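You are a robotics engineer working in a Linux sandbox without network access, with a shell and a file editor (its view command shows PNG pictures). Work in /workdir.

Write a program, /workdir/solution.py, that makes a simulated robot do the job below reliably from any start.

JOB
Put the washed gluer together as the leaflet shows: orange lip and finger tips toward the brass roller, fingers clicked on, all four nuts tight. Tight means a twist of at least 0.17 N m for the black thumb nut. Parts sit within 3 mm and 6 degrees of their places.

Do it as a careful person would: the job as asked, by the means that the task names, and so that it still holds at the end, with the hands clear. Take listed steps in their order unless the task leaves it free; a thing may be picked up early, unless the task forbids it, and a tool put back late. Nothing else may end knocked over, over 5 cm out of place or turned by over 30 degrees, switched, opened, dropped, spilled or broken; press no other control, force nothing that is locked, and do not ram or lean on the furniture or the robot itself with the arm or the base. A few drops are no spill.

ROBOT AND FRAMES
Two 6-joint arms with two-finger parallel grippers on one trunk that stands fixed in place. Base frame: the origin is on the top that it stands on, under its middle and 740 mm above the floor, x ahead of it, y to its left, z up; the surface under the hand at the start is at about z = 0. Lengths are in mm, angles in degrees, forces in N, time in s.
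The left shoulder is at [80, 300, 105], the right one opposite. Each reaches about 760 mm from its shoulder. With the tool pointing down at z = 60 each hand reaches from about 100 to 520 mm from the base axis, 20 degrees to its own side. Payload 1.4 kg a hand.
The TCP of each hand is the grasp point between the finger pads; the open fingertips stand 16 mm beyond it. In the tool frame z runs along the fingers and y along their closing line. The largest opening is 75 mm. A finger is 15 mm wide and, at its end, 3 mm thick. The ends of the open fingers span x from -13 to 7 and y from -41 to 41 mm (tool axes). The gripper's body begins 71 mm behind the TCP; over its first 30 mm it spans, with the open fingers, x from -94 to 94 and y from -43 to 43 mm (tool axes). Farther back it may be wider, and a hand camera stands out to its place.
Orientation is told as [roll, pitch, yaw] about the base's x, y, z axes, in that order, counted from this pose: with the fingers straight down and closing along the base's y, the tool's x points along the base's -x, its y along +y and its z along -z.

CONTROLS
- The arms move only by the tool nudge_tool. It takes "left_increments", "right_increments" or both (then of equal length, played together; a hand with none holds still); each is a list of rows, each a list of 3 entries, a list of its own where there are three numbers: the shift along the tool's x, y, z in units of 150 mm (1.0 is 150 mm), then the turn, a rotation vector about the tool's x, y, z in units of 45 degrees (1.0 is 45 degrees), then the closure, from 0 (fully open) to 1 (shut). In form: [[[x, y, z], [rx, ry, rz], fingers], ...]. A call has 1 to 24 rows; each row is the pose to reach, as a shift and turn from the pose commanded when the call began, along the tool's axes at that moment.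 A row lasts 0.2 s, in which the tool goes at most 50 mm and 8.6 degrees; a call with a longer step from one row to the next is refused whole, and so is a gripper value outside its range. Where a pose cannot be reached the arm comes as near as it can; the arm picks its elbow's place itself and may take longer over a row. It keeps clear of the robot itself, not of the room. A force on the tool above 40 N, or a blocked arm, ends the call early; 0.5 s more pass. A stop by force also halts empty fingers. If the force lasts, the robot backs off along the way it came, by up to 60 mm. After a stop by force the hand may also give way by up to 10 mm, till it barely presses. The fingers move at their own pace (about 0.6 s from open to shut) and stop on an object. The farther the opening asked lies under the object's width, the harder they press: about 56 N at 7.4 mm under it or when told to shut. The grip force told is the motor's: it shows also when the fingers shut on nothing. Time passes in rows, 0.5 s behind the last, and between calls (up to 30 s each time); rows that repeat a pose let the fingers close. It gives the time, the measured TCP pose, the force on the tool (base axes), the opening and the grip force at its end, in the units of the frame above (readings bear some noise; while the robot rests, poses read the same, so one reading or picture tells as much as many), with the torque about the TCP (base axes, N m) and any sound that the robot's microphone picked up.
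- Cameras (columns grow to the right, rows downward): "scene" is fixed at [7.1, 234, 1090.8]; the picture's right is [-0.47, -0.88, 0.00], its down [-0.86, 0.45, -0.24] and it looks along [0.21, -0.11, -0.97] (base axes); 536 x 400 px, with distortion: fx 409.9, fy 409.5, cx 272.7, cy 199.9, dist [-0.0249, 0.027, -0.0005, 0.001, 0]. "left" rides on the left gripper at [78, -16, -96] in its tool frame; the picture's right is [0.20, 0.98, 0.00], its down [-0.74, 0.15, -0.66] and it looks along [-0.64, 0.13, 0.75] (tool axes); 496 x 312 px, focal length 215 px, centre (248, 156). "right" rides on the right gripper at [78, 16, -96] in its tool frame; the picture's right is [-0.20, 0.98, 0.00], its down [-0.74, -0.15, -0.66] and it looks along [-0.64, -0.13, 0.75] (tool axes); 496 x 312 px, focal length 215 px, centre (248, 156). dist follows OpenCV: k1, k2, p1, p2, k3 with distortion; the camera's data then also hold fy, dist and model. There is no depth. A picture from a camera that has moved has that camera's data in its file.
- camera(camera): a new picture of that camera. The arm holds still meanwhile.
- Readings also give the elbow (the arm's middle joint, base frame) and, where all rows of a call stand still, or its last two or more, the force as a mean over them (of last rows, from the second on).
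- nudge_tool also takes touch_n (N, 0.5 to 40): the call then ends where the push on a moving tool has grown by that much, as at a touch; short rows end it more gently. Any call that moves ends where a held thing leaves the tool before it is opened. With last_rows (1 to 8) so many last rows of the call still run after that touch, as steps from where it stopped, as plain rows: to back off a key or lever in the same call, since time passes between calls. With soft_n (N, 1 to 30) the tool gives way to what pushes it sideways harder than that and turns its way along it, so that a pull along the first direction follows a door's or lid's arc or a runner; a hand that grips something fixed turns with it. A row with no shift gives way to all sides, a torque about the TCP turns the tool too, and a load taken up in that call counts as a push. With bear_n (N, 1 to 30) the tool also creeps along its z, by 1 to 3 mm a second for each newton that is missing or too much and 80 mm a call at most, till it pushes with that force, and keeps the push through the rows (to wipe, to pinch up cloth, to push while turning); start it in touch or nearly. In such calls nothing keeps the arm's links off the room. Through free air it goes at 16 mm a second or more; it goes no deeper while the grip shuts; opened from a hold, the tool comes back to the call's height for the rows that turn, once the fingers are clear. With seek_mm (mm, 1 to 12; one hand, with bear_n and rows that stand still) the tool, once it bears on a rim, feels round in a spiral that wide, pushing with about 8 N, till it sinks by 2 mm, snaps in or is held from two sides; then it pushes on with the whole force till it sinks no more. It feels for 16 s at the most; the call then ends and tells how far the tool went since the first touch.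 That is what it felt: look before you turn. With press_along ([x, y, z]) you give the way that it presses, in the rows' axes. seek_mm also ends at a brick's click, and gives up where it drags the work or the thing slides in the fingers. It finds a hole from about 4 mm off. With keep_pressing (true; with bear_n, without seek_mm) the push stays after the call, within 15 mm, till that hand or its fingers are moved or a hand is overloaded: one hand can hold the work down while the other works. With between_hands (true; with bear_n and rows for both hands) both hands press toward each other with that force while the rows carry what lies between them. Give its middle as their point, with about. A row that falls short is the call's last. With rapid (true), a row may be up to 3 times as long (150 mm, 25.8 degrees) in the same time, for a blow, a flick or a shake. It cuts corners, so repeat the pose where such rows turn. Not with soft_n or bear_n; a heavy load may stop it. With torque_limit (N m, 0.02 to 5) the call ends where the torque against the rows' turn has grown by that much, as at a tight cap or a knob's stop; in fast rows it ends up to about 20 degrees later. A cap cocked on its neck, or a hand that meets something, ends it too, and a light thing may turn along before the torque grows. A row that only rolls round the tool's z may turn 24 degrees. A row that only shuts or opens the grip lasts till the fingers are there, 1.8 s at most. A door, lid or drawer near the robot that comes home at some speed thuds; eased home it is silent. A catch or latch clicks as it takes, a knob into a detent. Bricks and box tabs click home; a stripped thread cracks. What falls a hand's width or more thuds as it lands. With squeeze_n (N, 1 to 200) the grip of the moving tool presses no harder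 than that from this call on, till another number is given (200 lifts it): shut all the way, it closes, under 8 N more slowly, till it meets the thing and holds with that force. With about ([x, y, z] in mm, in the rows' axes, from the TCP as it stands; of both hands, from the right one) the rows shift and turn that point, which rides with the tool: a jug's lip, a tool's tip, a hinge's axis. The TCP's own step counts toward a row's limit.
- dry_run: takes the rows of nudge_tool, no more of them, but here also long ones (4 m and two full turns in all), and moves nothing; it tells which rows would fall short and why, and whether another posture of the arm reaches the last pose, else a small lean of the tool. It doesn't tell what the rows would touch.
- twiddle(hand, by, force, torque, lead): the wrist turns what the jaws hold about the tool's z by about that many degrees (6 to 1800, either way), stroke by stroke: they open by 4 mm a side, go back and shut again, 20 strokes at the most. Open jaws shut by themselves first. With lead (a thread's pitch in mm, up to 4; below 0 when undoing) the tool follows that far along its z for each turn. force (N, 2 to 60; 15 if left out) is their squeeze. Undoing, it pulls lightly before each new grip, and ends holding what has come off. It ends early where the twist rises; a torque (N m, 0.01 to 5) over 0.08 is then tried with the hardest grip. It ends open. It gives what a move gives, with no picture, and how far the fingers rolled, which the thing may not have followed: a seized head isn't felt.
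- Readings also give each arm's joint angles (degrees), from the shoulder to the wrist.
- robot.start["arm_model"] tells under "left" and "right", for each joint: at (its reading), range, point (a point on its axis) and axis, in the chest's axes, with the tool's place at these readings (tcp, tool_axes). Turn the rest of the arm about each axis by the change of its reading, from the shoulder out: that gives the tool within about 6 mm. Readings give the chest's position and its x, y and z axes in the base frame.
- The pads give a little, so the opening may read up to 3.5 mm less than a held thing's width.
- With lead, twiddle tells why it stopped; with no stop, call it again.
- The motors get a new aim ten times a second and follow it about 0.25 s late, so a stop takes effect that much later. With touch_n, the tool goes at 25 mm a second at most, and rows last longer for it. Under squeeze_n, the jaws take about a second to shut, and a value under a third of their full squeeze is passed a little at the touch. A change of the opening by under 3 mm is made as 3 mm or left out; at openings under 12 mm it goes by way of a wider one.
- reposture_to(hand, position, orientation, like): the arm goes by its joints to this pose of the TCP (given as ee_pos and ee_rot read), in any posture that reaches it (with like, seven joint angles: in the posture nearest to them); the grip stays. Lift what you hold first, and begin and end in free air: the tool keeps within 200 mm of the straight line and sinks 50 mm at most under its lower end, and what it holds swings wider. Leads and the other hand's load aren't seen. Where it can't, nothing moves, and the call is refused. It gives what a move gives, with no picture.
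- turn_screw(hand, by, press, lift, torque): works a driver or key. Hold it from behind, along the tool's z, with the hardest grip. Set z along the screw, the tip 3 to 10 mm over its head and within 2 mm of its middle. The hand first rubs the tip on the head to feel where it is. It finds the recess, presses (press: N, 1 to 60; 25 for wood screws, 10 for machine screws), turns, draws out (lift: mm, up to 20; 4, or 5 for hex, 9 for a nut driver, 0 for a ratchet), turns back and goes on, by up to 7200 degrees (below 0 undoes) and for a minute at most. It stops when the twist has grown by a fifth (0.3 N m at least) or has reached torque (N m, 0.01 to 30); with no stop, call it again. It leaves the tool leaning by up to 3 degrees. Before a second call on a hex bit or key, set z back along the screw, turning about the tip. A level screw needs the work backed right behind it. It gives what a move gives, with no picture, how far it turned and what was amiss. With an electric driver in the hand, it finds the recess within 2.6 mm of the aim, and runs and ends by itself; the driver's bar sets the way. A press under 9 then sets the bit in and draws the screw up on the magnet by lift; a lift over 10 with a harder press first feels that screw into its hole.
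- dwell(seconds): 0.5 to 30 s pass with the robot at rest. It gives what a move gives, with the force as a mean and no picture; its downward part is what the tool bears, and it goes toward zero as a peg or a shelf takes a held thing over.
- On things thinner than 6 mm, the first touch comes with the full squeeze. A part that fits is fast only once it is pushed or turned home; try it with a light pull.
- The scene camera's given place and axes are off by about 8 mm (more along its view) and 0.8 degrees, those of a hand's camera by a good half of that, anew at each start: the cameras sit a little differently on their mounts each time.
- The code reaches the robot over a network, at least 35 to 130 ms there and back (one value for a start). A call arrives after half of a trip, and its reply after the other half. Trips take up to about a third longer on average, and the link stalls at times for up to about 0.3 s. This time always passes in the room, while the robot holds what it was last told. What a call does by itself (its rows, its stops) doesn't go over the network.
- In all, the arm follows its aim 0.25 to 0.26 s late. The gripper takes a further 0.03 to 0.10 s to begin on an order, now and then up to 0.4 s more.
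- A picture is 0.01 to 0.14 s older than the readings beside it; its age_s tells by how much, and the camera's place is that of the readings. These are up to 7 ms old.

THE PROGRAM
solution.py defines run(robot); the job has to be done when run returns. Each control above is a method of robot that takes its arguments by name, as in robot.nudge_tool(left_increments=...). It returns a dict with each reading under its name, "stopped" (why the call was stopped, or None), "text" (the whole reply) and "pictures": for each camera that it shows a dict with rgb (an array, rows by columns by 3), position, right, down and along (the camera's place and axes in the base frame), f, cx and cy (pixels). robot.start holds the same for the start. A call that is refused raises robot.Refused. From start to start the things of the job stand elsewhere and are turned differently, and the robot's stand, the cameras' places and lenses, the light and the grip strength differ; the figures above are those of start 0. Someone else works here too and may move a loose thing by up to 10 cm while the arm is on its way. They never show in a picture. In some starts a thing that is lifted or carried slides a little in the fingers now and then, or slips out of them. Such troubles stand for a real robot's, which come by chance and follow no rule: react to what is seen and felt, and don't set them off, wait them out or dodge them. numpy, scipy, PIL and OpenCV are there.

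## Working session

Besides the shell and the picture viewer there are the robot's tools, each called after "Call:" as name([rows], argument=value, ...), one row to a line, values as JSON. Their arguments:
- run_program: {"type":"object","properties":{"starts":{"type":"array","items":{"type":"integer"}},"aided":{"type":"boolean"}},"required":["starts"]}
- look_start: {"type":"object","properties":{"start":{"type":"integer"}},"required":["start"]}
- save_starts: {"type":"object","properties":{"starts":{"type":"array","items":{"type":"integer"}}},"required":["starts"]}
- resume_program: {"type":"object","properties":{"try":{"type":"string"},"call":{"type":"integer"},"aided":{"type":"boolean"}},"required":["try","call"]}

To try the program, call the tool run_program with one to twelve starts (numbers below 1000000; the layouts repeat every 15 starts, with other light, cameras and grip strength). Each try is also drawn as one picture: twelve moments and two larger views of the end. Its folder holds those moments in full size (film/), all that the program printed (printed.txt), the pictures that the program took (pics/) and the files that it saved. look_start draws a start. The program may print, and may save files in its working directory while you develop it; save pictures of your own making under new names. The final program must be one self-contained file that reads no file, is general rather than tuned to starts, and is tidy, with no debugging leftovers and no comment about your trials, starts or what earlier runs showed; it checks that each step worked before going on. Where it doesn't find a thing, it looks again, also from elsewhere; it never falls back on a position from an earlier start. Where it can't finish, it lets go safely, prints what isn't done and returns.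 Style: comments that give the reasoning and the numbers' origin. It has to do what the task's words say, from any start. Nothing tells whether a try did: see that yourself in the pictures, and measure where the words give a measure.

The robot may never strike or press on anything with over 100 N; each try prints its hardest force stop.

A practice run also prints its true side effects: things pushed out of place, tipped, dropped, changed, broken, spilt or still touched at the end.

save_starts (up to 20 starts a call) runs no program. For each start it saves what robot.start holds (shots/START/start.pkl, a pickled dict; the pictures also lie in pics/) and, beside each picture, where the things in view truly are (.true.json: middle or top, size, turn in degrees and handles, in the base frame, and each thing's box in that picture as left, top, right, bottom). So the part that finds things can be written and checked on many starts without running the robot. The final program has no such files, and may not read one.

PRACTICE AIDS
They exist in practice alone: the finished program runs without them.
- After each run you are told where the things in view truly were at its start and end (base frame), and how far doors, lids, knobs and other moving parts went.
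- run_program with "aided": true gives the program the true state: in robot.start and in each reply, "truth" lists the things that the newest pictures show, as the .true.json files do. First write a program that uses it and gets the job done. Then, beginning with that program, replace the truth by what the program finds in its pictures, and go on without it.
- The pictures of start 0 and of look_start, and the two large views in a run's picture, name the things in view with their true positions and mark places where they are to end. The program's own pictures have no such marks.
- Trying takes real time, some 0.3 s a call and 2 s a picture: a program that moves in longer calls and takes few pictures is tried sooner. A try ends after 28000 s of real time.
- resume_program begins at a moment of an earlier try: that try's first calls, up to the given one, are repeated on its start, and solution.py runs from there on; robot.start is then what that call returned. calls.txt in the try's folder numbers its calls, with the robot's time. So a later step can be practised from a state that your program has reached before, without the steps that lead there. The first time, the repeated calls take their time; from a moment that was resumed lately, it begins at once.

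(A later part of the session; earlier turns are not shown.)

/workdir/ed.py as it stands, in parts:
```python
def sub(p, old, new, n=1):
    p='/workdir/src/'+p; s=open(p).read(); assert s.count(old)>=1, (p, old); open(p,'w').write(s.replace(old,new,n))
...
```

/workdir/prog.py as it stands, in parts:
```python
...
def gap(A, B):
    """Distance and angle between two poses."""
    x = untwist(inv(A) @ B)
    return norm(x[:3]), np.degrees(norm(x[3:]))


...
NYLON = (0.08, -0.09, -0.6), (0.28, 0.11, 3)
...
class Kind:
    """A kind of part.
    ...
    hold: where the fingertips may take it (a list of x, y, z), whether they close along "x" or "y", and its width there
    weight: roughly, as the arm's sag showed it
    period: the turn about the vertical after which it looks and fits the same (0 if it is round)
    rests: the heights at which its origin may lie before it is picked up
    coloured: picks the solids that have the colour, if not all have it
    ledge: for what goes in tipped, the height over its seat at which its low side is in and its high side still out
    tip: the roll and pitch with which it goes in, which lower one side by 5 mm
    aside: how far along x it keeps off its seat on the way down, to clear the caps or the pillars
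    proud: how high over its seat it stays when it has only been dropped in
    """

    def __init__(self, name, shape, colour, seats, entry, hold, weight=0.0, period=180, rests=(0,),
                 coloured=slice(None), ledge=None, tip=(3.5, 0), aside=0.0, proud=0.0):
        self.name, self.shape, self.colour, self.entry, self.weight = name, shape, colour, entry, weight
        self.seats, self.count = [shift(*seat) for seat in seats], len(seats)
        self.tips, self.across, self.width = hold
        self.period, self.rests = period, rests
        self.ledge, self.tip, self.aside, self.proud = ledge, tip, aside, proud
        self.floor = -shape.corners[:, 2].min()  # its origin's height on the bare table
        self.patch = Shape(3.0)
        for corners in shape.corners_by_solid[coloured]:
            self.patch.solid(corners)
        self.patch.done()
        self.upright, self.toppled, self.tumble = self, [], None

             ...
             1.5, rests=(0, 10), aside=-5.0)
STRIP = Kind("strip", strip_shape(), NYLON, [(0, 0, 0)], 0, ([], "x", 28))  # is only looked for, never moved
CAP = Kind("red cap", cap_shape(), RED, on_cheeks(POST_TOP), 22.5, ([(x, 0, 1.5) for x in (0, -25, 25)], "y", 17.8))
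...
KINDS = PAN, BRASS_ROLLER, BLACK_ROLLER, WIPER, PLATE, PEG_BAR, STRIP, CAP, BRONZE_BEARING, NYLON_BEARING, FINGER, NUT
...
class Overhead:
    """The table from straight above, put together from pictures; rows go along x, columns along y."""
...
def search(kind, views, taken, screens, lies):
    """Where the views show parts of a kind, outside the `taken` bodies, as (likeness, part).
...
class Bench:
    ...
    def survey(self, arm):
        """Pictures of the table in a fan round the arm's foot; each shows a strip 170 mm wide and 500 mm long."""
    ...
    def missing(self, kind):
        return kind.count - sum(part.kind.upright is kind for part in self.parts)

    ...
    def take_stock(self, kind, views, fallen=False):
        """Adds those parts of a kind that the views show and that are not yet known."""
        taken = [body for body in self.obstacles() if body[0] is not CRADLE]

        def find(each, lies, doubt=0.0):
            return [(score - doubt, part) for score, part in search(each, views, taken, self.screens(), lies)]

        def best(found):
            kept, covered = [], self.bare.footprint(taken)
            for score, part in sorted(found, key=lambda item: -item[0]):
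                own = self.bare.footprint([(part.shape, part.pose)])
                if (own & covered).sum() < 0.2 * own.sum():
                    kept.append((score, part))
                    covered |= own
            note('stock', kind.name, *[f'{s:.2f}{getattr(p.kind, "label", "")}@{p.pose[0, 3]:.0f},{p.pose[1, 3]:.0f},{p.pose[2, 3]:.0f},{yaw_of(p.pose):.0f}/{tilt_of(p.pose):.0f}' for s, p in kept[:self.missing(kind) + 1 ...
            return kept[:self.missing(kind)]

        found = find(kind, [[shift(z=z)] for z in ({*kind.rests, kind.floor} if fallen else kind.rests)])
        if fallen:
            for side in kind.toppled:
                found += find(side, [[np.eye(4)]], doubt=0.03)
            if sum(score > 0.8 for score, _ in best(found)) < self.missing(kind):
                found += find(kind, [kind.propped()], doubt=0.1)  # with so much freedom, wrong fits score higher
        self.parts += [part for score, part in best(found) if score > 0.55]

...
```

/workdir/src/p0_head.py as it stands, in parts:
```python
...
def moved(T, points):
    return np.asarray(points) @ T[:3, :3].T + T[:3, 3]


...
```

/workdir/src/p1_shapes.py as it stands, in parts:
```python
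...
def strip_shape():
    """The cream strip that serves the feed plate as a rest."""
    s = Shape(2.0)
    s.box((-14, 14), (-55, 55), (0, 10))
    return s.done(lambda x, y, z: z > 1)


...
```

```bash
cd /workdir && cat src/p7_handling.py
```

```text
# ---------------------------------------------------------------------------------------------
# Picking up and putting in
# ---------------------------------------------------------------------------------------------

# Offsets (mm) to try when a part does not go in; the fits leave about 0.5 mm each way.
SEARCH = [(0, 0), (0, 0), (0, 0.8), (0, -0.8), (0.8, 0), (-0.8, 0), (0, 1.6), (0, -1.6), (0.9, 0.9), (-0.9, -0.9),
          (0.9, -0.9), (-0.9, 0.9), (1.6, 0), (-1.6, 0)]
SEARCH_TIPPED = [(x, 0) for x in (0, 0.8, -0.8, 1.6, -1.6, 0, 2.4, -2.4)]  # tipping has taken care of y
PADS = (1.6, 0, 9)  # the middle of the fingertips' hold, in the tool's axes


class Handler:
    def __init__(self, bench):
        self.bench = bench

    # Measuring

    def see_frame(self, view, extra=()):
        """The frame's pose in the axes of this picture, in which the arm's remaining errors cancel."""
        bench = self.bench

        def fit_from(start, sigma, anchor, expected=None):
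            others = [(shape, start @ inv(bench.frame) @ pose) for shape, pose in bench.assembly()] + list(extra)
            return view.fit(FRAME, start, sigma, anchor, others, (5, 4, 3, 2, 1.5, 1.5), expected)

        # The calibrated arm is still off by a millimetre or two, enough for a single fit to catch on wrong edges.
        fit = max((fit_from(shift(*offset) @ bench.frame, sigmas(1.5, 0.3), view.tool, bench.frame)
                   for offset in grid(2, 2, view.tool[:3, :3].T)),
                  key=lambda each: each.share - 0.01 * gap(view.tool, each.pose @ inv(bench.frame) @ view.tool)[0])
        note('  frame', fit.share, fit.count, untwist(inv(view.tool) @ fit.pose @ inv(bench.frame) @ view.tool) * U)  # dbg
        if fit.share > 0.65 or fit.count < 80:
            return fit.pose
        # It stands loose, so it may have been shifted.
        starts = view.sweep(FRAME, [bench.frame @ turn(yaw=yaw) for yaw in range(-20, 21, 2)], grid(100, 2.5), count=6)
        wide = max((fit_from(start, sigmas((5, 5, 1.5), (0.3, 0.3, 2)), start) for start in starts),
                   key=lambda each: each.share * (each.count > 80))
        note('  WIDE frame', wide.share, wide.count, untwist(inv(bench.frame) @ wide.pose) * U)  # dbg
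        if wide.share > max(0.7, fit.share + 0.15):
            if gap(wide.pose, bench.frame)[0] > 4:
                bench.move_frame(wide.pose)
            return wide.pose
        if fit.share < 0.45:
            raise Trouble("the frame is not where it was")
        return fit.pose

    def see_lying(self, view, part, reach):
        """Refines the pose of a loose part."""
        kind, others, guesses = part.kind, self.bench.obstacles([part]), [part.pose]
        if is_flat(part.pose):
            rest = min((*kind.rests, kind.floor), key=lambda z: abs(z - part.pose[2, 3]))
            # The arm may be 3 mm higher or lower than it reads; only a large part's size in the picture shows that.
            guesses = [shift(*part.pose[:2, 3], rest + z) @ turn(yaw=yaw_of(part.pose))
                       for z in ((-3, -1.5, 0, 1.5) if kind.shape.radius > 60 else (0,))]
        fit = lying(view, kind, guesses, reach, reach, others)
        note('  lying', fit.share, fit.likeness, fit.count, untwist(inv(part.pose) @ fit.pose) * U)  # dbg
        if fit.likeness < 0.8:  # the same part on another side scores up to 0.75
            for side in {kind.upright, *kind.toppled} - {kind}:
                spot = shift(*fit.pose[:2, 3]) @ turn(yaw=yaw_of(fit.pose))
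                other = lying(view, side, [spot], 12, side.period / 2, others)
                note('  side', getattr(side, 'label', 'up'), other.likeness)  # dbg
                if other.likeness > max(0.75, fit.likeness + 0.1):
                    fit, part.kind = other, side
        if fit.likeness < 0.5:
            self.bench.lose(part, part.pose)
            raise Trouble("it is not where it was")
        part.pose = fit.pose
        if part.kind is not kind:
            raise Trouble("it lies on another side")

    def see_held(self, view, part):
        """Finds a held part's place in the hand. Flat pads leave it free to slide in x and z and to swing about y."""
        expected = view.tool @ part.grasped
        sight = view.tool @ shift(*PADS) @ turn(pitch=-35)  # its z is the camera's line of sight
        # Blur changes a small part's size by 1 to 3 %, so its distance is trusted to the grasp, not to the picture.
        fit = view.fit(part.shape, view.tool @ part.in_hand, sigmas((1, 0.3, 0.2), (0.5, 1, 0.5)), sight, expected=expected)
        for swing, slide in ((15, 9), (50, 24)):
            angles = grid(swing, min(4, np.degrees(2 / part.shape.radius)), [[1]])[:, 0]
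            swung = [view.tool @ about(PADS, turn(pitch=angle)) @ inv(view.tool) @ expected for angle in angles]
            starts = view.sweep(part.shape, swung, grid(slide, 1.0, view.tool[:3, [0, 2]].T), count=5)
            slid = max((view.fit(part.shape, start, sigmas((3, 0.3, 1.5), (0.7, 4, 0.7)), sight, expected=expected)
                        for start in starts), key=lambda each: each.share)
            note('  held', 'SLID' if slid.share > max(0.6, fit.share + 0.1) else '', '%.0f/%.0f' % (100 * fit.share, 100 * slid.share), untwist(inv(sight) @ (slid if slid.share > max(0.6, fit.share + 0.1) else fit).pose @ inv(expected) @ sight) * U)  # dbg
            if slid.share > max(0.6, fit.share + 0.1):
                fit, part.grasped = slid, inv(view.tool) @ slid.pose
            if fit.share > 0.6:  # the right place gives 0.7 or more
                break
        part.in_hand = inv(view.tool) @ fit.pose
        return fit.share > 0.5

    def see_seat(self, view, part, seat):
        """The pose of a part's seat in the axes of this picture."""
        held = [(part.shape, view.tool @ part.in_hand if part.pose is None else part.pose)]
        frame = self.see_frame(view, held)
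        if part.kind is FINGER:  # the peg bar has 0.8 mm of play, which the pegs share
            bar = frame @ PEG_BAR.seats[0]
            others = held + [(FRAME, frame)] + self.bench.assembly(but=PEG_BAR)
            fit = view.fit(PEG_BAR.shape, bar, sigmas((0.5, 0.8, 0.4), (0.2, 0.5, 0.2)), others=others)
            note('  pegs', fit.share, fit.count, untwist(inv(bar) @ fit.pose) * U)  # dbg
            frame = fit.pose @ inv(PEG_BAR.seats[0])
        return frame @ seat

    def see_fitted(self, view, part):
        """A part's seat in the axes of this picture, and how high over it the part stands (None if it is not there)."""
        target = self.see_seat(view, part, part.seat)
        others = [(FRAME, target @ inv(part.seat))] + self.bench.assembly(but=part.kind)
        fits = [view.fit(part.shape, raised(target, z), sigmas((0.5, 0.5, 2), 0.7), others=others) for z in range(0, 25, 3)]
        fit = max(fits, key=lambda each: each.share - 0.005 * abs(each.pose[2, 3] - target[2, 3]))
        note('  fitted', fit.share, fit.count, fit.pose[2, 3] - target[2, 3])  # dbg
        return target, fit.pose[2, 3] - target[2, 3] if fit.share > 0.55 else None

    def see_loose(self, view, part, reach):
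        """Refines the pose of a part that is to be picked up, be it from the table or from the frame."""
        if part.seat is None:
            return self.see_lying(view, part, reach)
        target, height = self.see_fitted(view, part)
        if height is None:
            self.bench.lose(part, part.pose)
            raise Trouble("it is not in the frame")
        part.pose = raised(target, height)

    def height_seen(self, arm, part, limit):
        """How high a part stands over its seat (infinite if it is not there). Over `limit`, more views are asked."""
        least = np.inf
        for yaw in (None, 0, 60, -60):
            view = arm.picture() if yaw is None else self.bench.look_at(arm, part.pose[:3, 3], 190, yaws=(yaw,))
            height = None if view is None else self.see_fitted(view, part)[1]
            least = least if height is None else min(least, height)
            if least < limit:
                break
        return least

    # Picking up

    def pick(self, part, grip):
        bench, arm, kind = self.bench, grip.arm, part.kind
        hover, gap_width = access(part)
        bench.make_room(arm)
        bench.travel(arm, arm.needs(raised(part.pose @ grip.tool, hover)))
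        arm.set_grip(kind.width + gap_width)
        self.see_loose(arm.picture(), part, 7)
        arm.go(raised(part.pose @ grip.tool, 6))
        self.see_loose(arm.picture(), part, 3)
        arm.straight(part.pose @ grip.tool, step=3, push=0.7)  # without the push, friction leaves it 1.4 mm short
        note('  at grasp', arm.lag)  # dbg
        arm.set_grip(0)
        note('  closed', arm.opening, arm.lag, DEV['reply'][arm.side + '_finger_force'])  # dbg
        if not kind.width - 4 < arm.opening < kind.width + 3:
            raise Trouble("the fingers did not get hold of it")
        # The pads centre the part and square it up.
        slack = untwist(inv(arm.pose) @ part.pose @ grip.tool)
        part.in_hand = part.grasped = twist(slack * [1, 0, 1, 0, 1, 0]) @ inv(grip.tool)
        if part.seat is None:
            part.taken_from = part.pose
        arm.held, arm.stop, part.pose, part.seat = part, "", None, None
        arm.weight, arm.load_point = kind.weight, moved(part.in_hand, part.shape.centre)
        arm.go(raised(arm.pose_at(arm.goal), hover), tolerance=1.2)
        note('  lifted', arm.weight, arm.opening)  # dbg
        self.look_at_held(arm)

    def look_at_held(self, arm):
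        view = arm.picture()
        if not self.see_held(view, arm.held):
            raise Trouble("it does not sit in the fingers as it should")
        return view

    # Putting down

    def let_go(self, arm, pose, rise):
        part = arm.held
        arm.relax(0.0)
        arm.set_grip(part.kind.width + RELEASE_GAP)
        arm.held, part.pose, arm.load_point = None, pose, np.zeros(3)
        note('  released', arm.lag)  # dbg
        arm.rise(rise)

    def lower_onto_table(self, arm, pose):
        part = arm.held
        self.bench.travel(arm, arm.needs(raised(pose, HOVER) @ inv(part.in_hand)))
        self.see_held(arm.picture(), part)
        arm.go(raised(pose, 8) @ inv(part.in_hand))
        arm.straight(raised(pose, -3) @ inv(part.in_hand), step=3)
        note('  down', arm.lag)  # dbg

    def put_down(self, arm, pose):
        self.lower_onto_table(arm, pose)
        self.let_go(arm, shift(*(arm.pose @ arm.held.in_hand)[:2, 3], pose[2, 3]) @ turn(yaw=yaw_of(pose)), HOVER)

    def tumble(self, arm, pose):
        """Stands a toppled part on an edge and draws the fingers out along their length. A look has to show how it fell."""
        part = arm.held
        self.lower_onto_table(arm, pose)
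        self.let_go(arm, pose, 0)
        self.bench.lose(part, pose)
        arm.straight(arm.pose_at(arm.goal) @ shift(z=-25), step=3)
        arm.rise(HOVER)

    # Putting in

    def line_up(self, arm, seat, offset):
        """Brings the held part to an offset from its seat, and gives the seat's pose as this arm sees it."""
        part, target = arm.held, self.bench.frame @ seat
        for _ in range(3):
            arm.go(target @ offset @ inv(part.in_hand), tolerance=1.2)
            view = self.look_at_held(arm)
            target = self.see_seat(view, part, seat)
            distance, angle = gap(target @ offset, view.tool @ part.in_hand)
            note('  line up', untwist(inv(target @ offset) @ view.tool @ part.in_hand) * U)  # dbg
            if distance < 3 and angle < 1.5:
                break
        return target

    def height_over(self, arm, target):
        return (inv(target) @ arm.pose @ arm.held.in_hand)[2, 3]

    def tipped_way(self, arm, seat):
        """Offsets from the seat that get a part between walls which leave under 1 mm of play and have no lead-in.

        Tipped, its low side goes in while the other is 10 mm higher. Slid against the low side's wall, it has all
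        its play at the other side, which then comes down.
        """
        part, kind, obstacles = arm.held, arm.held.kind, self.bench.obstacles()
        steps = [(-4, kind.entry + 10, 1), (-4, kind.ledge - 0.5, 1), (3.5, kind.ledge - 0.5, 1),
                 (2.5, kind.ledge - 6, 0), (0, kind.ledge - 6, 0)]  # toward the low side, height, share of the tip
        ways = []
        for end in SIGNS:
            for side in SIGNS if kind.tip[1] else (0,):
                way = [shift(kind.aside + side * toward, end * toward, z) @ turn(*share * np.multiply(kind.tip, (-end, side)))
                       for toward, z, share in steps]
                tools = [self.bench.frame @ seat @ offset @ inv(part.in_hand) for offset in way]
                joints = [arm.joints_for(tool, arm.goal) for tool in tools]
                if all(q is not None for q in joints):
                    room = min(clearance(hand_bodies(tool, arm.opening), obstacles, 4.0) for tool in tools)
                    ways.append((min(arm.spare(q) for q in joints) + 3 * room, way))
                    note('  way', end, side, room, min(arm.spare(q) for q in joints))  # dbg
        if not ways:
            raise Trouble("it is out of reach")
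        return max(ways, key=lambda each: each[0])[1]

    def tip_in(self, arm, target, way):
        """Follows a tipped way; gives up where the low side has caught, since pressing would swing it in the fingers."""
        log = []  # dbg
        for offset in way[1:]:
            arm.straight(target @ offset @ inv(arm.held.in_hand), step=2.5)
            if self.height_over(arm, target) > arm.held.kind.ledge + 2:
                arm.shake()
            log.append('%.1f,%.1f,%.1f,%.1f,%.1f,%.1f' % tuple(untwist(inv(target) @ arm.pose @ arm.held.in_hand) * U))  # dbg
            if self.height_over(arm, target) > arm.held.kind.ledge + 2:
                note('  end first CAUGHT', *log)  # dbg
                return False
        note('  end first', *log)  # dbg
        return True

    def sink(self, arm, target):
        """Lowers the held part onto its seat with a few newtons, shaking it where it is held up."""
        stalls, height = 0, self.height_over(arm, target)
        log = []  # dbg
        while stalls < 3 and height > 1.0:
            # The arm yields 2 mm to a newton, so 9 mm of lead press with 4.5 N at most.
            goal = max(height - 9, -3)
            arm.straight(raised(target, goal) @ inv(arm.held.in_hand), step=3, push=1.5 * stalls, shake=stalls > 0)
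            before, height = height, self.height_over(arm, target)
            stalls = 0 if height < before - 5 else stalls + 1
            log.append('%.1f,%.1f,%.1f' % tuple(untwist(inv(target) @ arm.pose @ arm.held.in_hand)[:3]))  # dbg
        note('  sink', *log)  # dbg
        return height

    def feel_along(self, arm, target, height):
        """Slides a part that stands on its peg to and fro along the line of sight, where its place is least sure."""
        along = arm.pose[:3, 0] * [1, 1, 0]
        log = []  # dbg
        for reach in (4, -5, 6, 0):
            arm.straight(shift(*along / norm(along) * reach) @ raised(target, height) @ inv(arm.held.in_hand), step=1, push=1.5)
            log.append('%.1f,%.1f,%.1f' % tuple(untwist(inv(target) @ arm.pose @ arm.held.in_hand)[:3]))  # dbg
            if self.height_over(arm, target) < height - 2:
                break
        note('  feel', *log)  # dbg
        return self.sink(arm, target)

    def click_on(self, arm, most):
        """Presses a finger onto its peg, harder and harder till it snaps."""
        force = 4.0
        while force < most and not arm.snapped:
            force += 3
            arm.follow([arm.goal] * 2, push=force)
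        note('  push', force, arm.snapped)  # dbg
        for force in np.arange(force, 0, -4):
            arm.follow([arm.goal], push=force)

    def press_home(self, arm, part):
        """Clicks a finger that stands loose on its peg, with the fingertips on its top to either side of the hole."""
        arm.set_grip(6)
        top = raised(self.see_seat(arm.picture(), part, part.seat), 13.7)[:3, 3]
        tool = arm.pose_at(arm.goal)
        corner = min(moved(tool, [(-3.8, 0, 16), (7, 0, 16)]), key=lambda point: point[2])
        tool = shift(*top - corner) @ tool
        arm.go(raised(tool, 7), tolerance=0.6)
        arm.straight(raised(tool, -1), step=2)
        self.click_on(arm, 34)  # short of the 40 N at which the robot stops itself
        arm.relax(0.0)
        arm.rise(part.kind.entry + 14)

    def approach(self, arm, seat):
        """Carries the held part to just above its guides."""
        bench, part = self.bench, arm.held
        offset = shift(seat[0, 0] * part.kind.aside, 0, part.kind.entry + 14)

        def goal():
            return arm.needs(bench.frame @ seat @ offset @ inv(part.in_hand))

        # Before it goes down among the posts, a look shows whether it has slid or the frame has been shifted.
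        column = bench.column(arm, goal())
        above = next((q for q in column if lowest(bench.bodies(arm, arm.pose_at(q))) > STUD_TOP + 10), column[-1])
        if above is not column[0]:
            bench.travel(arm, above)
            view = self.look_at_held(arm)
            self.see_frame(view, [(part.shape, view.tool @ part.in_hand)])
        bench.travel(arm, goal())
        self.line_up(arm, seat, offset)

    def insert(self, arm, seat):
        """Lowers the held part into its guides till it is felt to be down, or heard to click."""
        part, kind = arm.held, arm.held.kind
        self.approach(arm, seat)
        for dx, dy in SEARCH_TIPPED if kind.ledge else SEARCH:
            way = self.tipped_way(arm, seat) if kind.ledge else [shift(z=kind.entry + 4.5)]
            target = shift(dx, dy) @ self.line_up(arm, seat, way[0])
            arm.go(target @ way[0] @ inv(part.in_hand), tolerance=0.8 if kind.ledge else 0.5)
            if kind.ledge and not self.tip_in(arm, target, way):
                continue
            height = self.sink(arm, target)
            if kind is FINGER and height > 3.5 and not arm.snapped:
                height = self.feel_along(arm, target, height)
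            if kind is FINGER and height < 4:
                self.click_on(arm, 25)  # harder, and it slides in the fingertips
            if height < kind.proud + 2 or kind is FINGER and arm.snapped:  # caught on a rim, it is 3.6 mm high or more
                return
            arm.straight(raised(target, kind.entry + 4) @ inv(part.in_hand), step=4)
        raise Trouble("it does not go in")

    def put_in(self, arm, seat):
        part, kind = arm.held, arm.held.kind
        arm.snapped = False
        try:
            self.insert(arm, seat)
        except Trouble:
            if not (kind is FINGER and arm.snapped):  # lifted after its click, a finger would take the peg bar along
                raise
        part.seat = seat
        self.let_go(arm, raised(self.bench.frame @ seat, kind.proud), kind.entry + 14)
        if kind is FINGER:
            for _ in range(2):
                with suppress(Trouble):
                    if not arm.snapped:
                        self.press_home(arm, part)
            part.fitted = arm.snapped
        else:
            part.fitted = self.height_seen(arm, part, kind.proud + 3) < kind.proud + 3
        self.see_fitted(arm.picture(), part) if kind is FINGER else None  # dbg
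        if not part.fitted:
            raise Trouble("it does not sit in its place")

    def empty_hand(self, arm, places):
        """After trouble: finds out whether the hand still holds its part, and if so puts it down at one of the places."""
        part = arm.held
        if part:
            arm.relax(part.kind.weight)
            if "left the tool" in arm.stop or abs(arm.opening - part.kind.width) > 4:
                self.bench.lose(part, arm.pose @ part.in_hand)
                arm.held, arm.load_point = None, np.zeros(3)
        arm.stop = ""
        if arm.held:
            place = next(places, None)
            if place is None:
                raise Trouble("there is no place to put it down")
            self.put_down(arm, place)
        elif arm.grip == 0:
            arm.relax(0.0)
            arm.set_grip(arm.opening + RELEASE_GAP)

    def set_down_here(self, arm):
        """The last resort: lowers the held part till something bears it, and lets go."""
        for _ in range(40):
            arm.straight(raised(arm.pose_at(arm.goal), -6), step=3)
            if arm.lag[2] > 6:
                break
        self.let_go(arm, arm.pose @ arm.held.in_hand, HOVER)
```

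```bash
cd /workdir && cat src/p8_nuts.py src/p9_job.py src/dev.py dv.py build.py; cat t44.py t16.py
```

```text
# ---------------------------------------------------------------------------------------------
# Tightening a thumb nut
# ---------------------------------------------------------------------------------------------

PITCH = 1.0
# Twists (N m) beyond the arm's own friction, whose reading scatters by 0.05. The job asks for 0.17.
SNUG, TIGHT = 0.15, 0.3


class NutTurner:
    """Turns a nut clockwise on its stud, stroke by stroke. The hand may lean, so the whole arm takes part."""

    def __init__(self, handler, nut, grip, yaws):
        self.handler, self.bench, self.nut, self.grip, self.arm = handler, handler.bench, nut, grip, grip.arm
        self.first, self.last, self.yaw = yaws[0], yaws[-1], yaws[0]
        self.centre, self.height = (self.bench.frame @ nut.seat)[:3, 3], NUT.proud
        self.idle = 0.0  # what the arm reads as twist with empty fingers

    def tool(self, yaw, height):
        return shift(*self.centre) @ shift(z=height) @ turn(yaw=yaw) @ self.grip.tool

    def swing(self, yaw, push=0.0):
        """Swings the hand about the stud, and gives the twist that it then meets."""
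        path = [self.arm.goal]
        for each in np.linspace(self.yaw, yaw, int(abs(yaw - self.yaw) / 7.5) + 2)[1:]:
            path.append(self.arm.needs(self.tool(each, self.height), path[-1]))
        self.arm.follow(path[1:], push)
        self.yaw = yaw
        return self.arm.torque - self.idle

    def take_up(self):
        """Brings the open fingers round the nut."""
        arm = self.arm
        self.bench.make_room(arm)
        self.bench.travel(arm, arm.needs(self.tool(self.first, NUT_HOVER)))
        arm.set_grip(NUT.width + STROKE_GAP)
        arm.go(self.tool(self.first, NUT_HOVER))
        target, height = self.handler.see_fitted(arm.picture(), self.nut)
        self.centre = target[:3, 3]
        if height is None:
            if self.handler.height_seen(arm, self.nut, 25) > 25:
                self.bench.lose(self.nut, self.nut.pose)
            raise Trouble("it is not seen on its stud")
        self.height = np.clip(height, 0, NUT.proud)
        arm.go(self.tool(self.first, self.height))
        self.idle = np.median([self.swing(yaw) for yaw in np.linspace(self.first, self.last, 6)[1:]])
        note('  idle', self.idle, self.first - self.last)  # dbg

    def stroke(self, squeeze, step, enough):
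        """Turns the nut in steps till `enough` says so of the twists met, and lets go. Gives these twists."""
        arm, twists = self.arm, []
        self.swing(self.first)
        lag = arm.lag  # dbg
        if norm(arm.lag) > 1.5:  # while the fingers hold the nut, the commanded pose creeps by a millimetre or so
            arm.correct_aim()
        note('  back', lag, arm.lag, arm.q - arm.goal)  # dbg
        arm.set_grip(0, squeeze)
        if abs(arm.opening - NUT.width) > 4:
            raise Trouble("the fingers did not get hold of it")
        while self.yaw > self.last and not enough(np.array(twists)):
            yaw = max(self.last, self.yaw - step)
            self.height = max(0.0, self.height - PITCH * (self.yaw - yaw) / 360)
            twists.append(self.swing(yaw, push=1.5))  # the push makes the thread start
        note('  stroke', squeeze, '%.1f' % self.height, *['%.0f' % (100 * t) for t in twists])  # dbg
        arm.follow([arm.q])  # unwinds the arm, which would spring round when the fingers open
        arm.set_grip(NUT.width + STROKE_GAP)
        return np.array(twists)

    def tighten(self):
        def snug(twists):
            return (twists > SNUG).any()

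        def tight(twists):
            return (twists > TIGHT).sum() > 1

        self.take_up()
        self.arm.aim_known = False
        # The thread may take a turn to start, and the height is seen to within 2 mm.
        for _ in range(int((self.height + 4) / PITCH * 360 / (self.first - self.last)) + 2):
            # A squeeze of 40 N slips at about 0.4 N m, so it cannot overdo it. But pads that slip far work their way
            # off the nut, so the steps get short near the end.
            if snug(self.stroke(40, 60 if self.height > 1.5 else 20, snug)):
                if tight(self.stroke(200, 4, lambda twists: tight(twists) or len(twists) > 8 and not snug(twists))):
                    self.arm.rise(NUT_HOVER)
                    if self.handler.height_seen(self.arm, self.nut, 2.5) > 2.5:
                        raise Trouble("it binds before it is down")
                    self.nut.tight, self.nut.pose = True, self.bench.frame @ self.nut.seat
                    return
        raise Trouble("it does not come tight")
# ---------------------------------------------------------------------------------------------
# The job
# ---------------------------------------------------------------------------------------------

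# The leaflet's order. Each part drops in from above and is in the way of those before it.
ORDER = PAN, BRONZE_BEARING, BRASS_ROLLER, WIPER, PEG_BAR, FINGER, NYLON_BEARING, BLACK_ROLLER, CAP, NUT, PLATE
MOVES = 16  # for one seat, counting stops on the way and tries that fail


class Job:
    def __init__(self, robot):
        self.bench = Bench(robot)
        self.planner, self.handler = Planner(self.bench), Handler(self.bench)
        self.troubles = Trouble, robot.Refused
        self.arm = self.bench.arms[0]  # the one that worked last

    def part_in(self, seat):
        return next((part for part in self.bench.parts if part.fitted and gap(part.seat, seat)[0] < 1), None)

    def find_again(self, kind, seat):
        """Looks for missing parts: one that got away over its seat may have dropped into it."""
        bench = self.bench
        point = bench.last_seen.get(kind, bench.frame[:3, 3])
        if kind in bench.last_seen and norm((point - (bench.frame @ seat)[:3, 3])[:2]) < 20:
            part = Part(kind, bench.frame @ seat)
            part.seat, part.taken_from = seat, None
            height = self.handler.height_seen(self.arm, part, kind.proud + 3)
            if height < 25:
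                part.fitted = height < kind.proud + 3 and kind is not FINGER  # a finger still needs its click
                bench.parts.append(part)
        if bench.missing(kind):
            bench.look_round(kind, point)

    def check_strip(self):
        """Makes sure of the strip's place before the feed plate is put on it."""
        bench = self.bench
        if bench.missing(STRIP):
            bench.look_round(STRIP, next(part for part in bench.parts if part.kind is PLATE).pose[:3, 3])
        for strip in [part for part in bench.parts if part.kind is STRIP]:
            arm = min(bench.arms, key=lambda arm: norm(strip.pose[:3, 3] - arm.foot))
            bench.make_room(arm)
            if view := bench.look_at(arm, strip.pose[:3, 3], 230):
                self.handler.see_lying(view, strip, 7)

    def move(self, kind, seat):
        """Takes a part of this kind to the seat, or a step toward it."""
        bench, handler = self.bench, self.handler
        if bench.missing(kind):
            self.find_again(kind, seat)
            if self.part_in(seat):
                return
        loose = [part for part in bench.parts if part.kind.upright is kind and part.seat is None]
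        if kind is PLATE and loose and loose[0].pose[2, 3] < 3:
            self.check_strip()
        try:
            plan = self.planner.next_move(kind, seat)
        except Trouble:
            for part in bench.parts:
                part.refused.clear()  # a grip that failed once is better than none
            for part in loose:
                bench.lose(part, part.pose)  # it may have been seen wrongly from afar
            raise
        note('==', kind.name, plan.grip.key, plan.purpose == 'seat', plan.purpose, getattr(plan.part.kind, 'label', ''), untwist(plan.target) * U)  # dbg
        self.arm, seat = plan.grip.arm, inv(bench.frame) @ plan.target
        plan.part.refused.add(plan.grip.key)  # till it has worked
        handler.pick(plan.part, plan.grip)
        if plan.purpose == "seat":
            handler.put_in(self.arm, seat)
        elif plan.purpose == "rest":
            handler.put_down(self.arm, plan.target)
        else:
            handler.tumble(self.arm, plan.target)
        plan.part.refused.clear()

    def empty_hands(self):
        for arm in self.bench.arms:
            places = self.planner.resting_places(arm)
            for _ in range(4):
                try:
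                    self.handler.empty_hand(arm, places)
                    break
                except self.troubles as trouble:
                    note('TROUBLE in recovery', trouble)  # dbg
                    continue
            else:
                raise Trouble("a hand cannot put down what it holds")

    def check_frame(self):
        view = self.bench.look_at(self.arm, moved(self.bench.frame, (0, 0, 40)), 260)
        if view is not None:
            self.handler.see_frame(view)

    def fill(self, kind, seat):
        """Works on one seat till its part is in, and tight if it is a nut."""
        reason = "it took too many moves"
        troubles = 0
        for _ in range(MOVES):
            part = self.part_in(seat)
            try:
                if troubles > 1:  # perhaps the frame has been shifted
                    troubles = 0
                    self.check_frame()
                if part is None:
                    self.move(kind, seat)
                elif kind is NUT and not part.tight:
                    grip, yaws = self.planner.strokes(part)
                    note('== turn nut', grip.key, True)  # dbg
                    self.arm = grip.arm
                    part.refused.add(grip.key)  # another try gets another grip
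                    NutTurner(self.handler, part, grip, yaws).tighten()
                else:
                    return
            except self.troubles as trouble:
                note('TROUBLE', trouble)  # dbg
                reason, troubles = str(trouble), troubles + 1
                self.empty_hands()
        raise Trouble(f"{kind.name}: {reason}")

    def withdraw(self):
        for arm in self.bench.arms:
            try:
                if arm.held:
                    self.handler.set_down_here(arm)
                self.bench.park(arm)
            except self.troubles:
                with suppress(*self.troubles):
                    arm.rise(60)


def run(robot):
    job = Job(robot)
    DEV['world'] = lambda: dict(frame=job.bench.frame, parts=[(p.kind.name + getattr(p.kind, 'label', ''), p.pose, p.in_hand, p.seat is not None) for p in job.bench.parts], leaflet=[p for _, p in job.bench.leaflet])  # dbg
    steps = [(kind, seat) for kind in ORDER for seat in kind.seats]
    try:
        job.bench.begin()
        while steps:
            checkpoint(job, len(steps))  # dbg
            job.fill(*steps[0])
            steps.pop(0)
        print("The gluer is put together.")
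    except job.troubles as trouble:
        # Later parts would shut out the one that is missing, so the work ends here.
        print(f"Stopped ({trouble}). Not done:", ", ".join(kind.name for kind, _ in steps))
    job.withdraw()
import os, pickle, time, sys
np.set_printoptions(precision=2, suppress=True, linewidth=200)
cv2.setNumThreads(1)
U = np.array([1, 1, 1, 57.2958, 57.2958, 57.2958])
DEV = dict(n=0, robot=None, calls=0, t0=time.time(), live=False, truth=None, clock=0)
def note(*a):
    if not DEV['live']: return
    s = ' '.join(f'{x:.2f}' if isinstance(x, (float, np.floating)) else str(x) for x in a)
    with open('notes.txt', 'a') as f: f.write(f"[{DEV['calls']} p{DEV['n']-1}] {s}\n")
def keep(arm, view):
    if not DEV['live']: return
    os.makedirs('views', exist_ok=True)
    d = dict(side=arm.side, q=view.q, opening=view.opening, tool=view.tool, mount=arm.mount, errors=arm.errors, truth=DEV['truth'], pic={k: v for k, v in DEV['pic'].items() if k != 'rgb'},
             png=cv2.imencode('.png', view.rgb)[1], world=DEV['world']() if 'world' in DEV else None)
    pickle.dump(d, open(f"views/{DEV['n']:03d}.pkl", 'wb')); DEV['n'] += 1
class Spy:
    def __init__(s, r): s.r = r; s.start = r.start; s.Refused = r.Refused; DEV['live'] = True
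    def __getattr__(s, name):
        def call(**k):
            DEV['calls'] += 1
            r = getattr(s.r, name)(**k)
            with open('replies.txt', 'a') as f: f.write(f"#{DEV['calls']} {name} {r.get('text', '') if name != 'camera' else ''}\n")
            if name == 'camera': DEV['truth'] = r.get('truth'); DEV['pic'] = r['pictures'][k['camera']]
            else:
                DEV['clock'] = r.get('clock', DEV['clock']); DEV['reply'] = r
                for l in r['text'].split('\n'):
                    if any(w in l for w in ('sound', 'heard', 'click', 'thud', 'crack', 'microphone')) and 'snap' not in l: note('SOUND', l)
            return r
        return call
def guarded(f):
    def run(robot):
        import traceback
        try: f(Spy(robot))
        except Exception: note('CRASH', traceback.format_exc()); print('CRASH', traceback.format_exc().splitlines()[-1])
        note('cpu', time.process_time(), 'real', time.time() - DEV['t0'], 'clock', DEV['clock'])
    return run
def checkpoint(job, left):
    if not DEV['live']: return
    b = job.bench; os.makedirs('state', exist_ok=True)
    d = dict(calls=DEV['calls'], n=DEV['n'], left=left, frame=b.frame, leaflet=[p for _, p in b.leaflet], cradles=[p for s, p in b.fixtures if s is CRADLE],
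             last_seen={k.name: p for k, p in b.last_seen.items()},
             parts=[dict({k: v for k, v in vars(p).items() if k not in ('kind', 'shape')}, kind=p.kind.name + getattr(p.kind, 'label', '')) for p in b.parts],
             arms=[{k: v for k, v in vars(a).items() if k != 'robot'} for a in b.arms])
    pickle.dump(d, open(f'state/{left:02d}.pkl', 'wb'))
    if not os.path.exists('state/bare.pkl'): pickle.dump(dict(bare=b.bare.bare, seen=b.bare.seen), open('state/bare.pkl', 'wb'))
    note('step', left, 'clock', DEV['clock'])
run = guarded(run)
def restore(job, folder, left):
    b = job.bench; d = pickle.load(open(f'{folder}/state/{left:02d}.pkl', 'rb')); K = {k.name + getattr(e, 'label', ''): e for k in KINDS for e in [k] + k.toppled}
    b.frame = d['frame']; b.leaflet = [(LEAFLET, p) for p in d['leaflet']]; b.fixtures += [(CRADLE, p) for p in d['cradles']]
    b.last_seen = {K[n]: p for n, p in d['last_seen'].items()}; b.parts = []
    for e in d['parts']:
        p = Part(K[e['kind']], e['pose']); vars(p).update({k: v for k, v in e.items() if k != 'kind'}); b.parts.append(p)
    for a, e in zip(b.arms, d['arms']): vars(a).update(e)
    b.bare = Overhead.__new__(Overhead); vars(b.bare).update(pickle.load(open(f'{folder}/state/bare.pkl', 'rb')))
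    DEV['calls'], DEV['n'] = d['calls'], d['n']
    return d
from prog import *
import ld, time, pickle
from ld import grid as tiles, save, vd, nviews, small
def bench(st):
    class R: start=ld.start(st%15)
    return Bench(R)
def load(run,st,n,b=None,cal=None):
    d=vd(run,st,n); v=View(dict(d['pic'],rgb=d['rgb'])); v.q,v.opening,v.tool=d['q'],d['opening'],d['tool']; v.side=d['side']; v.truth=d['truth']; v.d=d
    v.camera=v.tool@d['mount']; v.blockers=hand_bodies(inv(d['mount']),v.opening)[:3]
    if b is not None:
        v.arm=b.arms[d['side']=='right']; v.arm.mount_camera(v)
    return v
def draw(v,items,k=2,others=(),crop=None,gamma=.7):
    im=cv2.resize(ld.gam(v.rgb,gamma),None,fx=k,fy=k,interpolation=cv2.INTER_CUBIC); cols=[(255,255,0),(255,0,255),(0,255,255),(255,0,0),(255,255,255)]; pts=[]
    for i,(s,p) in enumerate(items):
        rows=v.visible_edges(s,p,[o for o in others if o[1] is not p])
        uv=(v.project_edges(rows,p)[1]+.5)*k if len(rows) else []
        for x,y in uv: im[int(y),int(x)]=cols[i%5]; pts.append((x,y))
    if crop is not None:
        c=(v.pixels(moved(inv(v.camera),np.array([crop[0]],float)))[0]*k).astype(int); w,h=crop[1]*k//2,crop[2]*k//2
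        im=np.pad(im,((2000,2000),(2000,2000),(0,0)))[2000+c[1]-h:2000+c[1]+h,2000+c[0]-w:2000+c[0]+w]
    return np.ascontiguousarray(im[::-1,::-1])
def calibrated(run,st):
    b=bench(st); c=pickle.load(open(ld.rundir(run,st)+'/cal.pkl','rb')); b.frame=c['frame']
    for a,e,m in zip(b.arms,c['errors'],c['mounts']): a.set_errors(e); a.mount=m
    return b
def all_truth(run,st):
    T={}
    for n in range(nviews(run,st)):
        for t in vd(run,st,n)['truth'] or []: T[t['name'],tuple(t['centre'])]=t
    return list(T.values())
def stocked(run,st):
    b=calibrated(run,st); V=[load(run,st,n,b) for n in range(nviews(run,st))]; V=[v for v in V if v.opening>70]
    L,P=pickle.load(open(ld.rundir(run,st)+'/found.pkl','rb')); K={k.name:k for k in KINDS}
    if run==12:
        for v in V: v.camera=raised(v.camera,2.1)
        for a in b.arms:
            e=a.errors.copy(); e[14]+=2.1; a.set_errors(e)
    b.leaflet=[(LEAFLET,l) for l in L]; b.parts=[Part(K[n],p) for n,p in P]; b.bare=Overhead(V,0)
    b.fixtures += [(CRADLE, part.pose) for part in b.parts if part.kind in (BRASS_ROLLER, BLACK_ROLLER)]
    return b
KN={k.name+getattr(e,'label',''):e for k in KINDS for e in [k]+k.toppled}
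def scene(v):
    w=v.d['world']; items=[(FRAME,w['frame'])]; held=None
    for n,p,ih,f in w['parts']:
        if p is None: held=(KN[n].shape,v.tool@ih)
        elif f: items.append((KN[n].shape,p))
    return items,held
def job_at(run,st,left):
    class R: start=ld.start(st%15); Refused=KeyError
    j=Job(R); restore(j,ld.rundir(run,st),left); return j
import glob,sys,re
src='\n\n'.join(open(f).read() for f in sorted(glob.glob('/workdir/src/p*.py')))
if 'final' in sys.argv:
    open('/workdir/solution.py','w').write(''.join(l for l in src.splitlines(True) if not l.rstrip().endswith('# dbg')))
else:
    dev=src+'\n\n'+open('/workdir/src/dev.py').read()
    open('/workdir/prog.py','w').write(dev)
    extra=[a for a in sys.argv[1:] if a.endswith('.py')]
    open('/workdir/solution.py','w').write(dev+''.join('\n'+open(a).read() for a in extra))
from dv import *
import re
def strip(w,L):
    s=Shape(2.0); s.box((-w,w),(-L,L),(0,10)); return s.done(lambda x,y,z:z>1)
def survey(run,st):
    t=open(ld.rundir(run,st)+'/notes.txt').read(); n=int(re.search(r'p(\d+)\] stock',t)[1]); j=job_at(run,st,19)
    V=[load(run,st,k,j.bench) for k in range(n+1)]; return j,[v for v in V if v.opening>70]
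if __name__=='__main__':
  k=Kind('strip',strip(13,55),NYLON,[(0,0,0)],0,([],'x',0))
  for run,st in ((23,36),(23,37),(23,38),(23,39),(24,42),(24,43),(24,44),(24,49),(24,50),(23,40),(24,47)):
    j,V=survey(run,st); b=j.bench; k.shape=strip(13,55)
    F=search(k,V,b.obstacles(),b.screens(),(0,))
    print(st%15,[f'{s:.2f}@{p[0,3]:.0f},{p[1,3]:.0f},{yaw_of(p):.0f}' for s,p in F[:3]],end=' ')
    if F and F[0][0]>.4:
        p=F[0][1]; C=clear_views(V,k.shape,p,b.screens())[:3]; R=[]
        for w in (11,11.5,12,12.5,13,14,15):
            for L in (50,52,54,55,56,58,60):
                k.shape=strip(w,L); R.append((np.mean([lying(v,k,[p],5,0).share for v in C]),w,L))
        print(max(R))
"""kinematic mock: checks that every planned move has a free way"""
from dv import *
import sys
from t27 import cache
ORDER=PAN,BRONZE_BEARING,BRASS_ROLLER,WIPER,PEG_BAR,FINGER,NYLON_BEARING,BLACK_ROLLER,CAP,NUT,PLATE
def mock(b):
    b.robot_allows=lambda *a:True
    for a in b.arms:
        def send(aims,a=a): a.q=a.goal
        a.send=send; a.aim_known=True
        a.goal=a.q=a.joints_for(tool_pose(a.foot + [250, a.sign * 60, 185], a.sign * 14, 15))
def test(run,st):
    b=cache(run,st)
    for a in b.arms:
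        e=a.errors.copy(); e[3]=np.radians(float(os.environ.get('OFF',0)) or np.degrees(e[3])); a.set_errors(e)
    mock(b); pl=Planner(b); out=f'{st} '; t0=time.time()
    def tr(a,pose,tag):
        nonlocal out
        q=a.needs(pose)
        try: b.travel(a,q)
        except Trouble as e:
            out+=f'!{tag}'; 
            if len(sys.argv)>2: print(tag,[len(b.column(a,e)) for e in (a.goal,q)],a.goal,q)
            a.goal=a.q=q
    for k in ORDER:
        out+=f'|{k.name.split()[0][:5]} '
        for seat in k.seats:
            for i in range(3):
                try: p=pl.next_move(k,seat)
                except Trouble as e: out+='FAIL '; break
                a=p.grip.arm; part=p.part
                try: b.make_room(a)
                except Trouble: out+='!park'
                tr(a,raised(part.pose@p.grip.tool,HOVER),'to'); a.opening=k.width; a.held=part; part.in_hand=inv(p.grip.tool); part.pose=None
                tr(a,raised(p.target@p.grip.tool,k.entry+14 if p.seated else HOVER),'carry'); a.held=None; a.opening=k.width+6
                part.pose=p.target; part.fitted=p.seated; part.seat=inv(b.frame)@p.target if p.seated else None; out+=f"{a.side[0].upper()}{p.grip.lean}"+(' ' if p.seated else '>')
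                if p.seated and k is NUT:
                    g,ys=pl.strokes(part); out+=f'({g.arm.side[0]}{g.lean}:{len(ys)*10-10}) '
                if p.seated and p.grip.tips[:2]!=(0,0) and k is not PAN: out+=f'{p.grip.tips[:2]} '
                if p.seated: break
    return out+f' {time.time()-t0:.0f}s'
if __name__=='__main__':
    from multiprocessing import Pool
    J=[(13,s) for s in (17,18,19,24,26,28,29)]+[(12,s) for s in (15,16,20,21,22,23,25,27)]
    for o in Pool(2).starmap(test,J[:int(sys.argv[1])]): print(o)
```

```bash
cd /workdir && export OMP_NUM_THREADS=1 OPENBLAS_NUM_THREADS=1 && python3 build.py && cat > t50.py <<'EOF'
"""initial take_stock on recorded surveys with the current code"""
from dv import *
import prog, re, sys
from t44 import survey
def test(run,st):
    j,V=survey(run,st); b=j.bench; old=[(p.kind.name,p.first_pose) for p in b.parts]
    b.parts=[]; b.fixtures=b.fixtures[:3]; L=[]
    prog.note=lambda *a: L.append(' '.join(str(x) for x in a))
    t0=time.time(); b.bare=Overhead(V,0)
    for k in KINDS: b.take_stock(k,V)
    out=f'{st}({st%15}) {time.time()-t0:.0f}s '
    for n,p in old:
        if not any(q.kind.name==n and gap(q.pose,p)[0]<3 for q in b.parts): out+=f' LOST {n}@{p[:3,3]}'
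    for k in KINDS:
        if b.missing(k): out+=f' MISSING {k.name}'
    return out+'\n   '+'\n   '.join(l for l in L if re.search('strip|plate',l))
if __name__=='__main__':
    from multiprocessing import Pool
    for o in Pool(2).starmap(test,[(23,s) for s in (36,37,38,39,40)]+[(24,s) for s in (42,43,44,45,47,48,49,50)]): print(o)
EOF
time python3 t50.py
```

```text
36(6) 16s 
   stock feed plate 0.84@84,-108,-0,-2/0
   stock strip 0.97@216,-172,0,1/0 0.51@337,348,-0,2/0
37(7) 16s 
   stock feed plate 0.92@162,-180,-0,12/0
   stock strip 0.98@235,-172,0,1/0 0.48@366,293,0,0/0
38(8) 16s 
   stock feed plate 0.93@143,-145,-0,8/0
   stock strip 0.97@210,-177,0,-0/0 0.54@352,287,0,-0/0
39(9) 16s 
   stock feed plate 0.96@162,-185,-1,3/0
   stock strip 0.99@225,-175,-0,0/0 0.54@358,289,0,-0/0
40(10) 15s 
   stock feed plate 0.96@226,-200,10,1/0
   stock strip 0.59@365,283,0,-1/0
42(12) 16s 
   stock feed plate 0.93@163,-142,-1,6/0
   stock strip 0.98@230,-173,-0,1/0 0.46@364,298,-0,1/0
43(13) 16s 
   stock feed plate 0.89@135,-103,-1,5/0
   stock strip 0.99@217,-178,-0,-2/0 0.47@362,288,0,-1/0
44(14) 16s 
   stock feed plate 0.93@142,-169,-1,18/1
   stock strip 0.99@224,-178,-0,-0/0 0.49@357,292,0,-0/0
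45(0) 15s  LOST bronze bearing@[240.91 400.7   -0.09]
   stock feed plate 0.94@215,-203,10,169/0
   stock strip 0.56@375,270,-0,-4/0
47(2) 16s  MISSING strip
   stock feed plate 0.95@216,-166,9,173/0
   stock strip 0.54@364,335,-0,-1/0
48(3) 16s  MISSING strip
   stock feed plate 0.90@218,-169,10,176/0
   stock strip 0.49@351,293,0,-1/0
49(4) 16s 
   stock feed plate 0.84@103,-103,-1,6/0
   stock strip 0.98@227,-174,-0,1/0 0.48@354,297,0,1/0
50(5) 16s 
   stock feed plate 0.92@157,-166,-0,9/0
   stock strip 0.98@222,-175,0,-0/0
real	1m52.903s
user	3m26.688s
sys	0m1.825s
```

```bash
cd /workdir && export OMP_NUM_THREADS=1 OPENBLAS_NUM_THREADS=1 && grep -n "stock bronze\|TROUBLE" runs/024_start45/notes.txt | head; cat ed.py; python3 - <<'EOF'
from ed import *
sub(P,'''    proud: how high over its seat it stays when it has only been dropped in
    """''','''    proud: how high over its seat it stays when it has only been dropped in
    least: the likeness from which a find is believed
    """''')
sub(P,"aside=0.0, proud=0.0):","aside=0.0, proud=0.0, least=0.55):")
sub(P,"self.ledge, self.tip, self.aside, self.proud = ledge, tip, aside, proud","self.ledge, self.tip, self.aside, self.proud, self.least = ledge, tip, aside, proud, least")
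sub(P,'''STRIP = Kind("strip", strip_shape(), NYLON, [(0, 0, 0)], 0, ([], "x", 28))  # is only looked for, never moved''','''# The strip is only looked for, never moved. The rollers' cradles are rather like it.
STRIP = Kind("strip", strip_shape(), NYLON, [(0, 0, 0)], 0, ([], "x", 28), least=0.75)''')
sub(B,"if score > 0.55]","if score > kind.least]")
EOF
```

```text
67:[84 p26] stock bronze bearing 0.87@221,476,0,7 0.69@241,401,-0,165 0.53@314,529,0,15
120:[138 p36] TROUBLE it is not where it was
121:[153 p41] stock bronze bearing 0.94@306,469,-0,2 0.62@387,537,-0,78
328:[431 p95] TROUBLE the hand is held up
851:[1517 p197] TROUBLE stopped in row 15 (right hand): the held thing left the tool; the commanded pose is now the measured one
871:[1560 p209] TROUBLE it does not sit in the fingers as it should
906:[1617 p218] TROUBLE it does not sit in the fingers as it should
922:[1643 p222] TROUBLE it does not sit in the fingers as it should
939:[1668 p227] TROUBLE it does not sit in the fingers as it should
949:[1685 p230] TROUBLE it is not where it was
def sub(p, old, new, n=1):
    p='/workdir/src/'+p; s=open(p).read(); assert s.count(old)>=1, (p, old); open(p,'w').write(s.replace(old,new,n))
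def between(p, a, b, new):
    p='/workdir/src/'+p; s=open(p).read(); i=s.index(a); j=s.index(b,i) if b else len(s); open(p,'w').write(s[:i]+new+s[j:])
A,P,B,PL,H,N,J,V='p3_arm.py','p4_parts.py','p5_bench.py','p6_plans.py','p7_handling.py','p8_nuts.py','p9_job.py','p2_vision.py'
```

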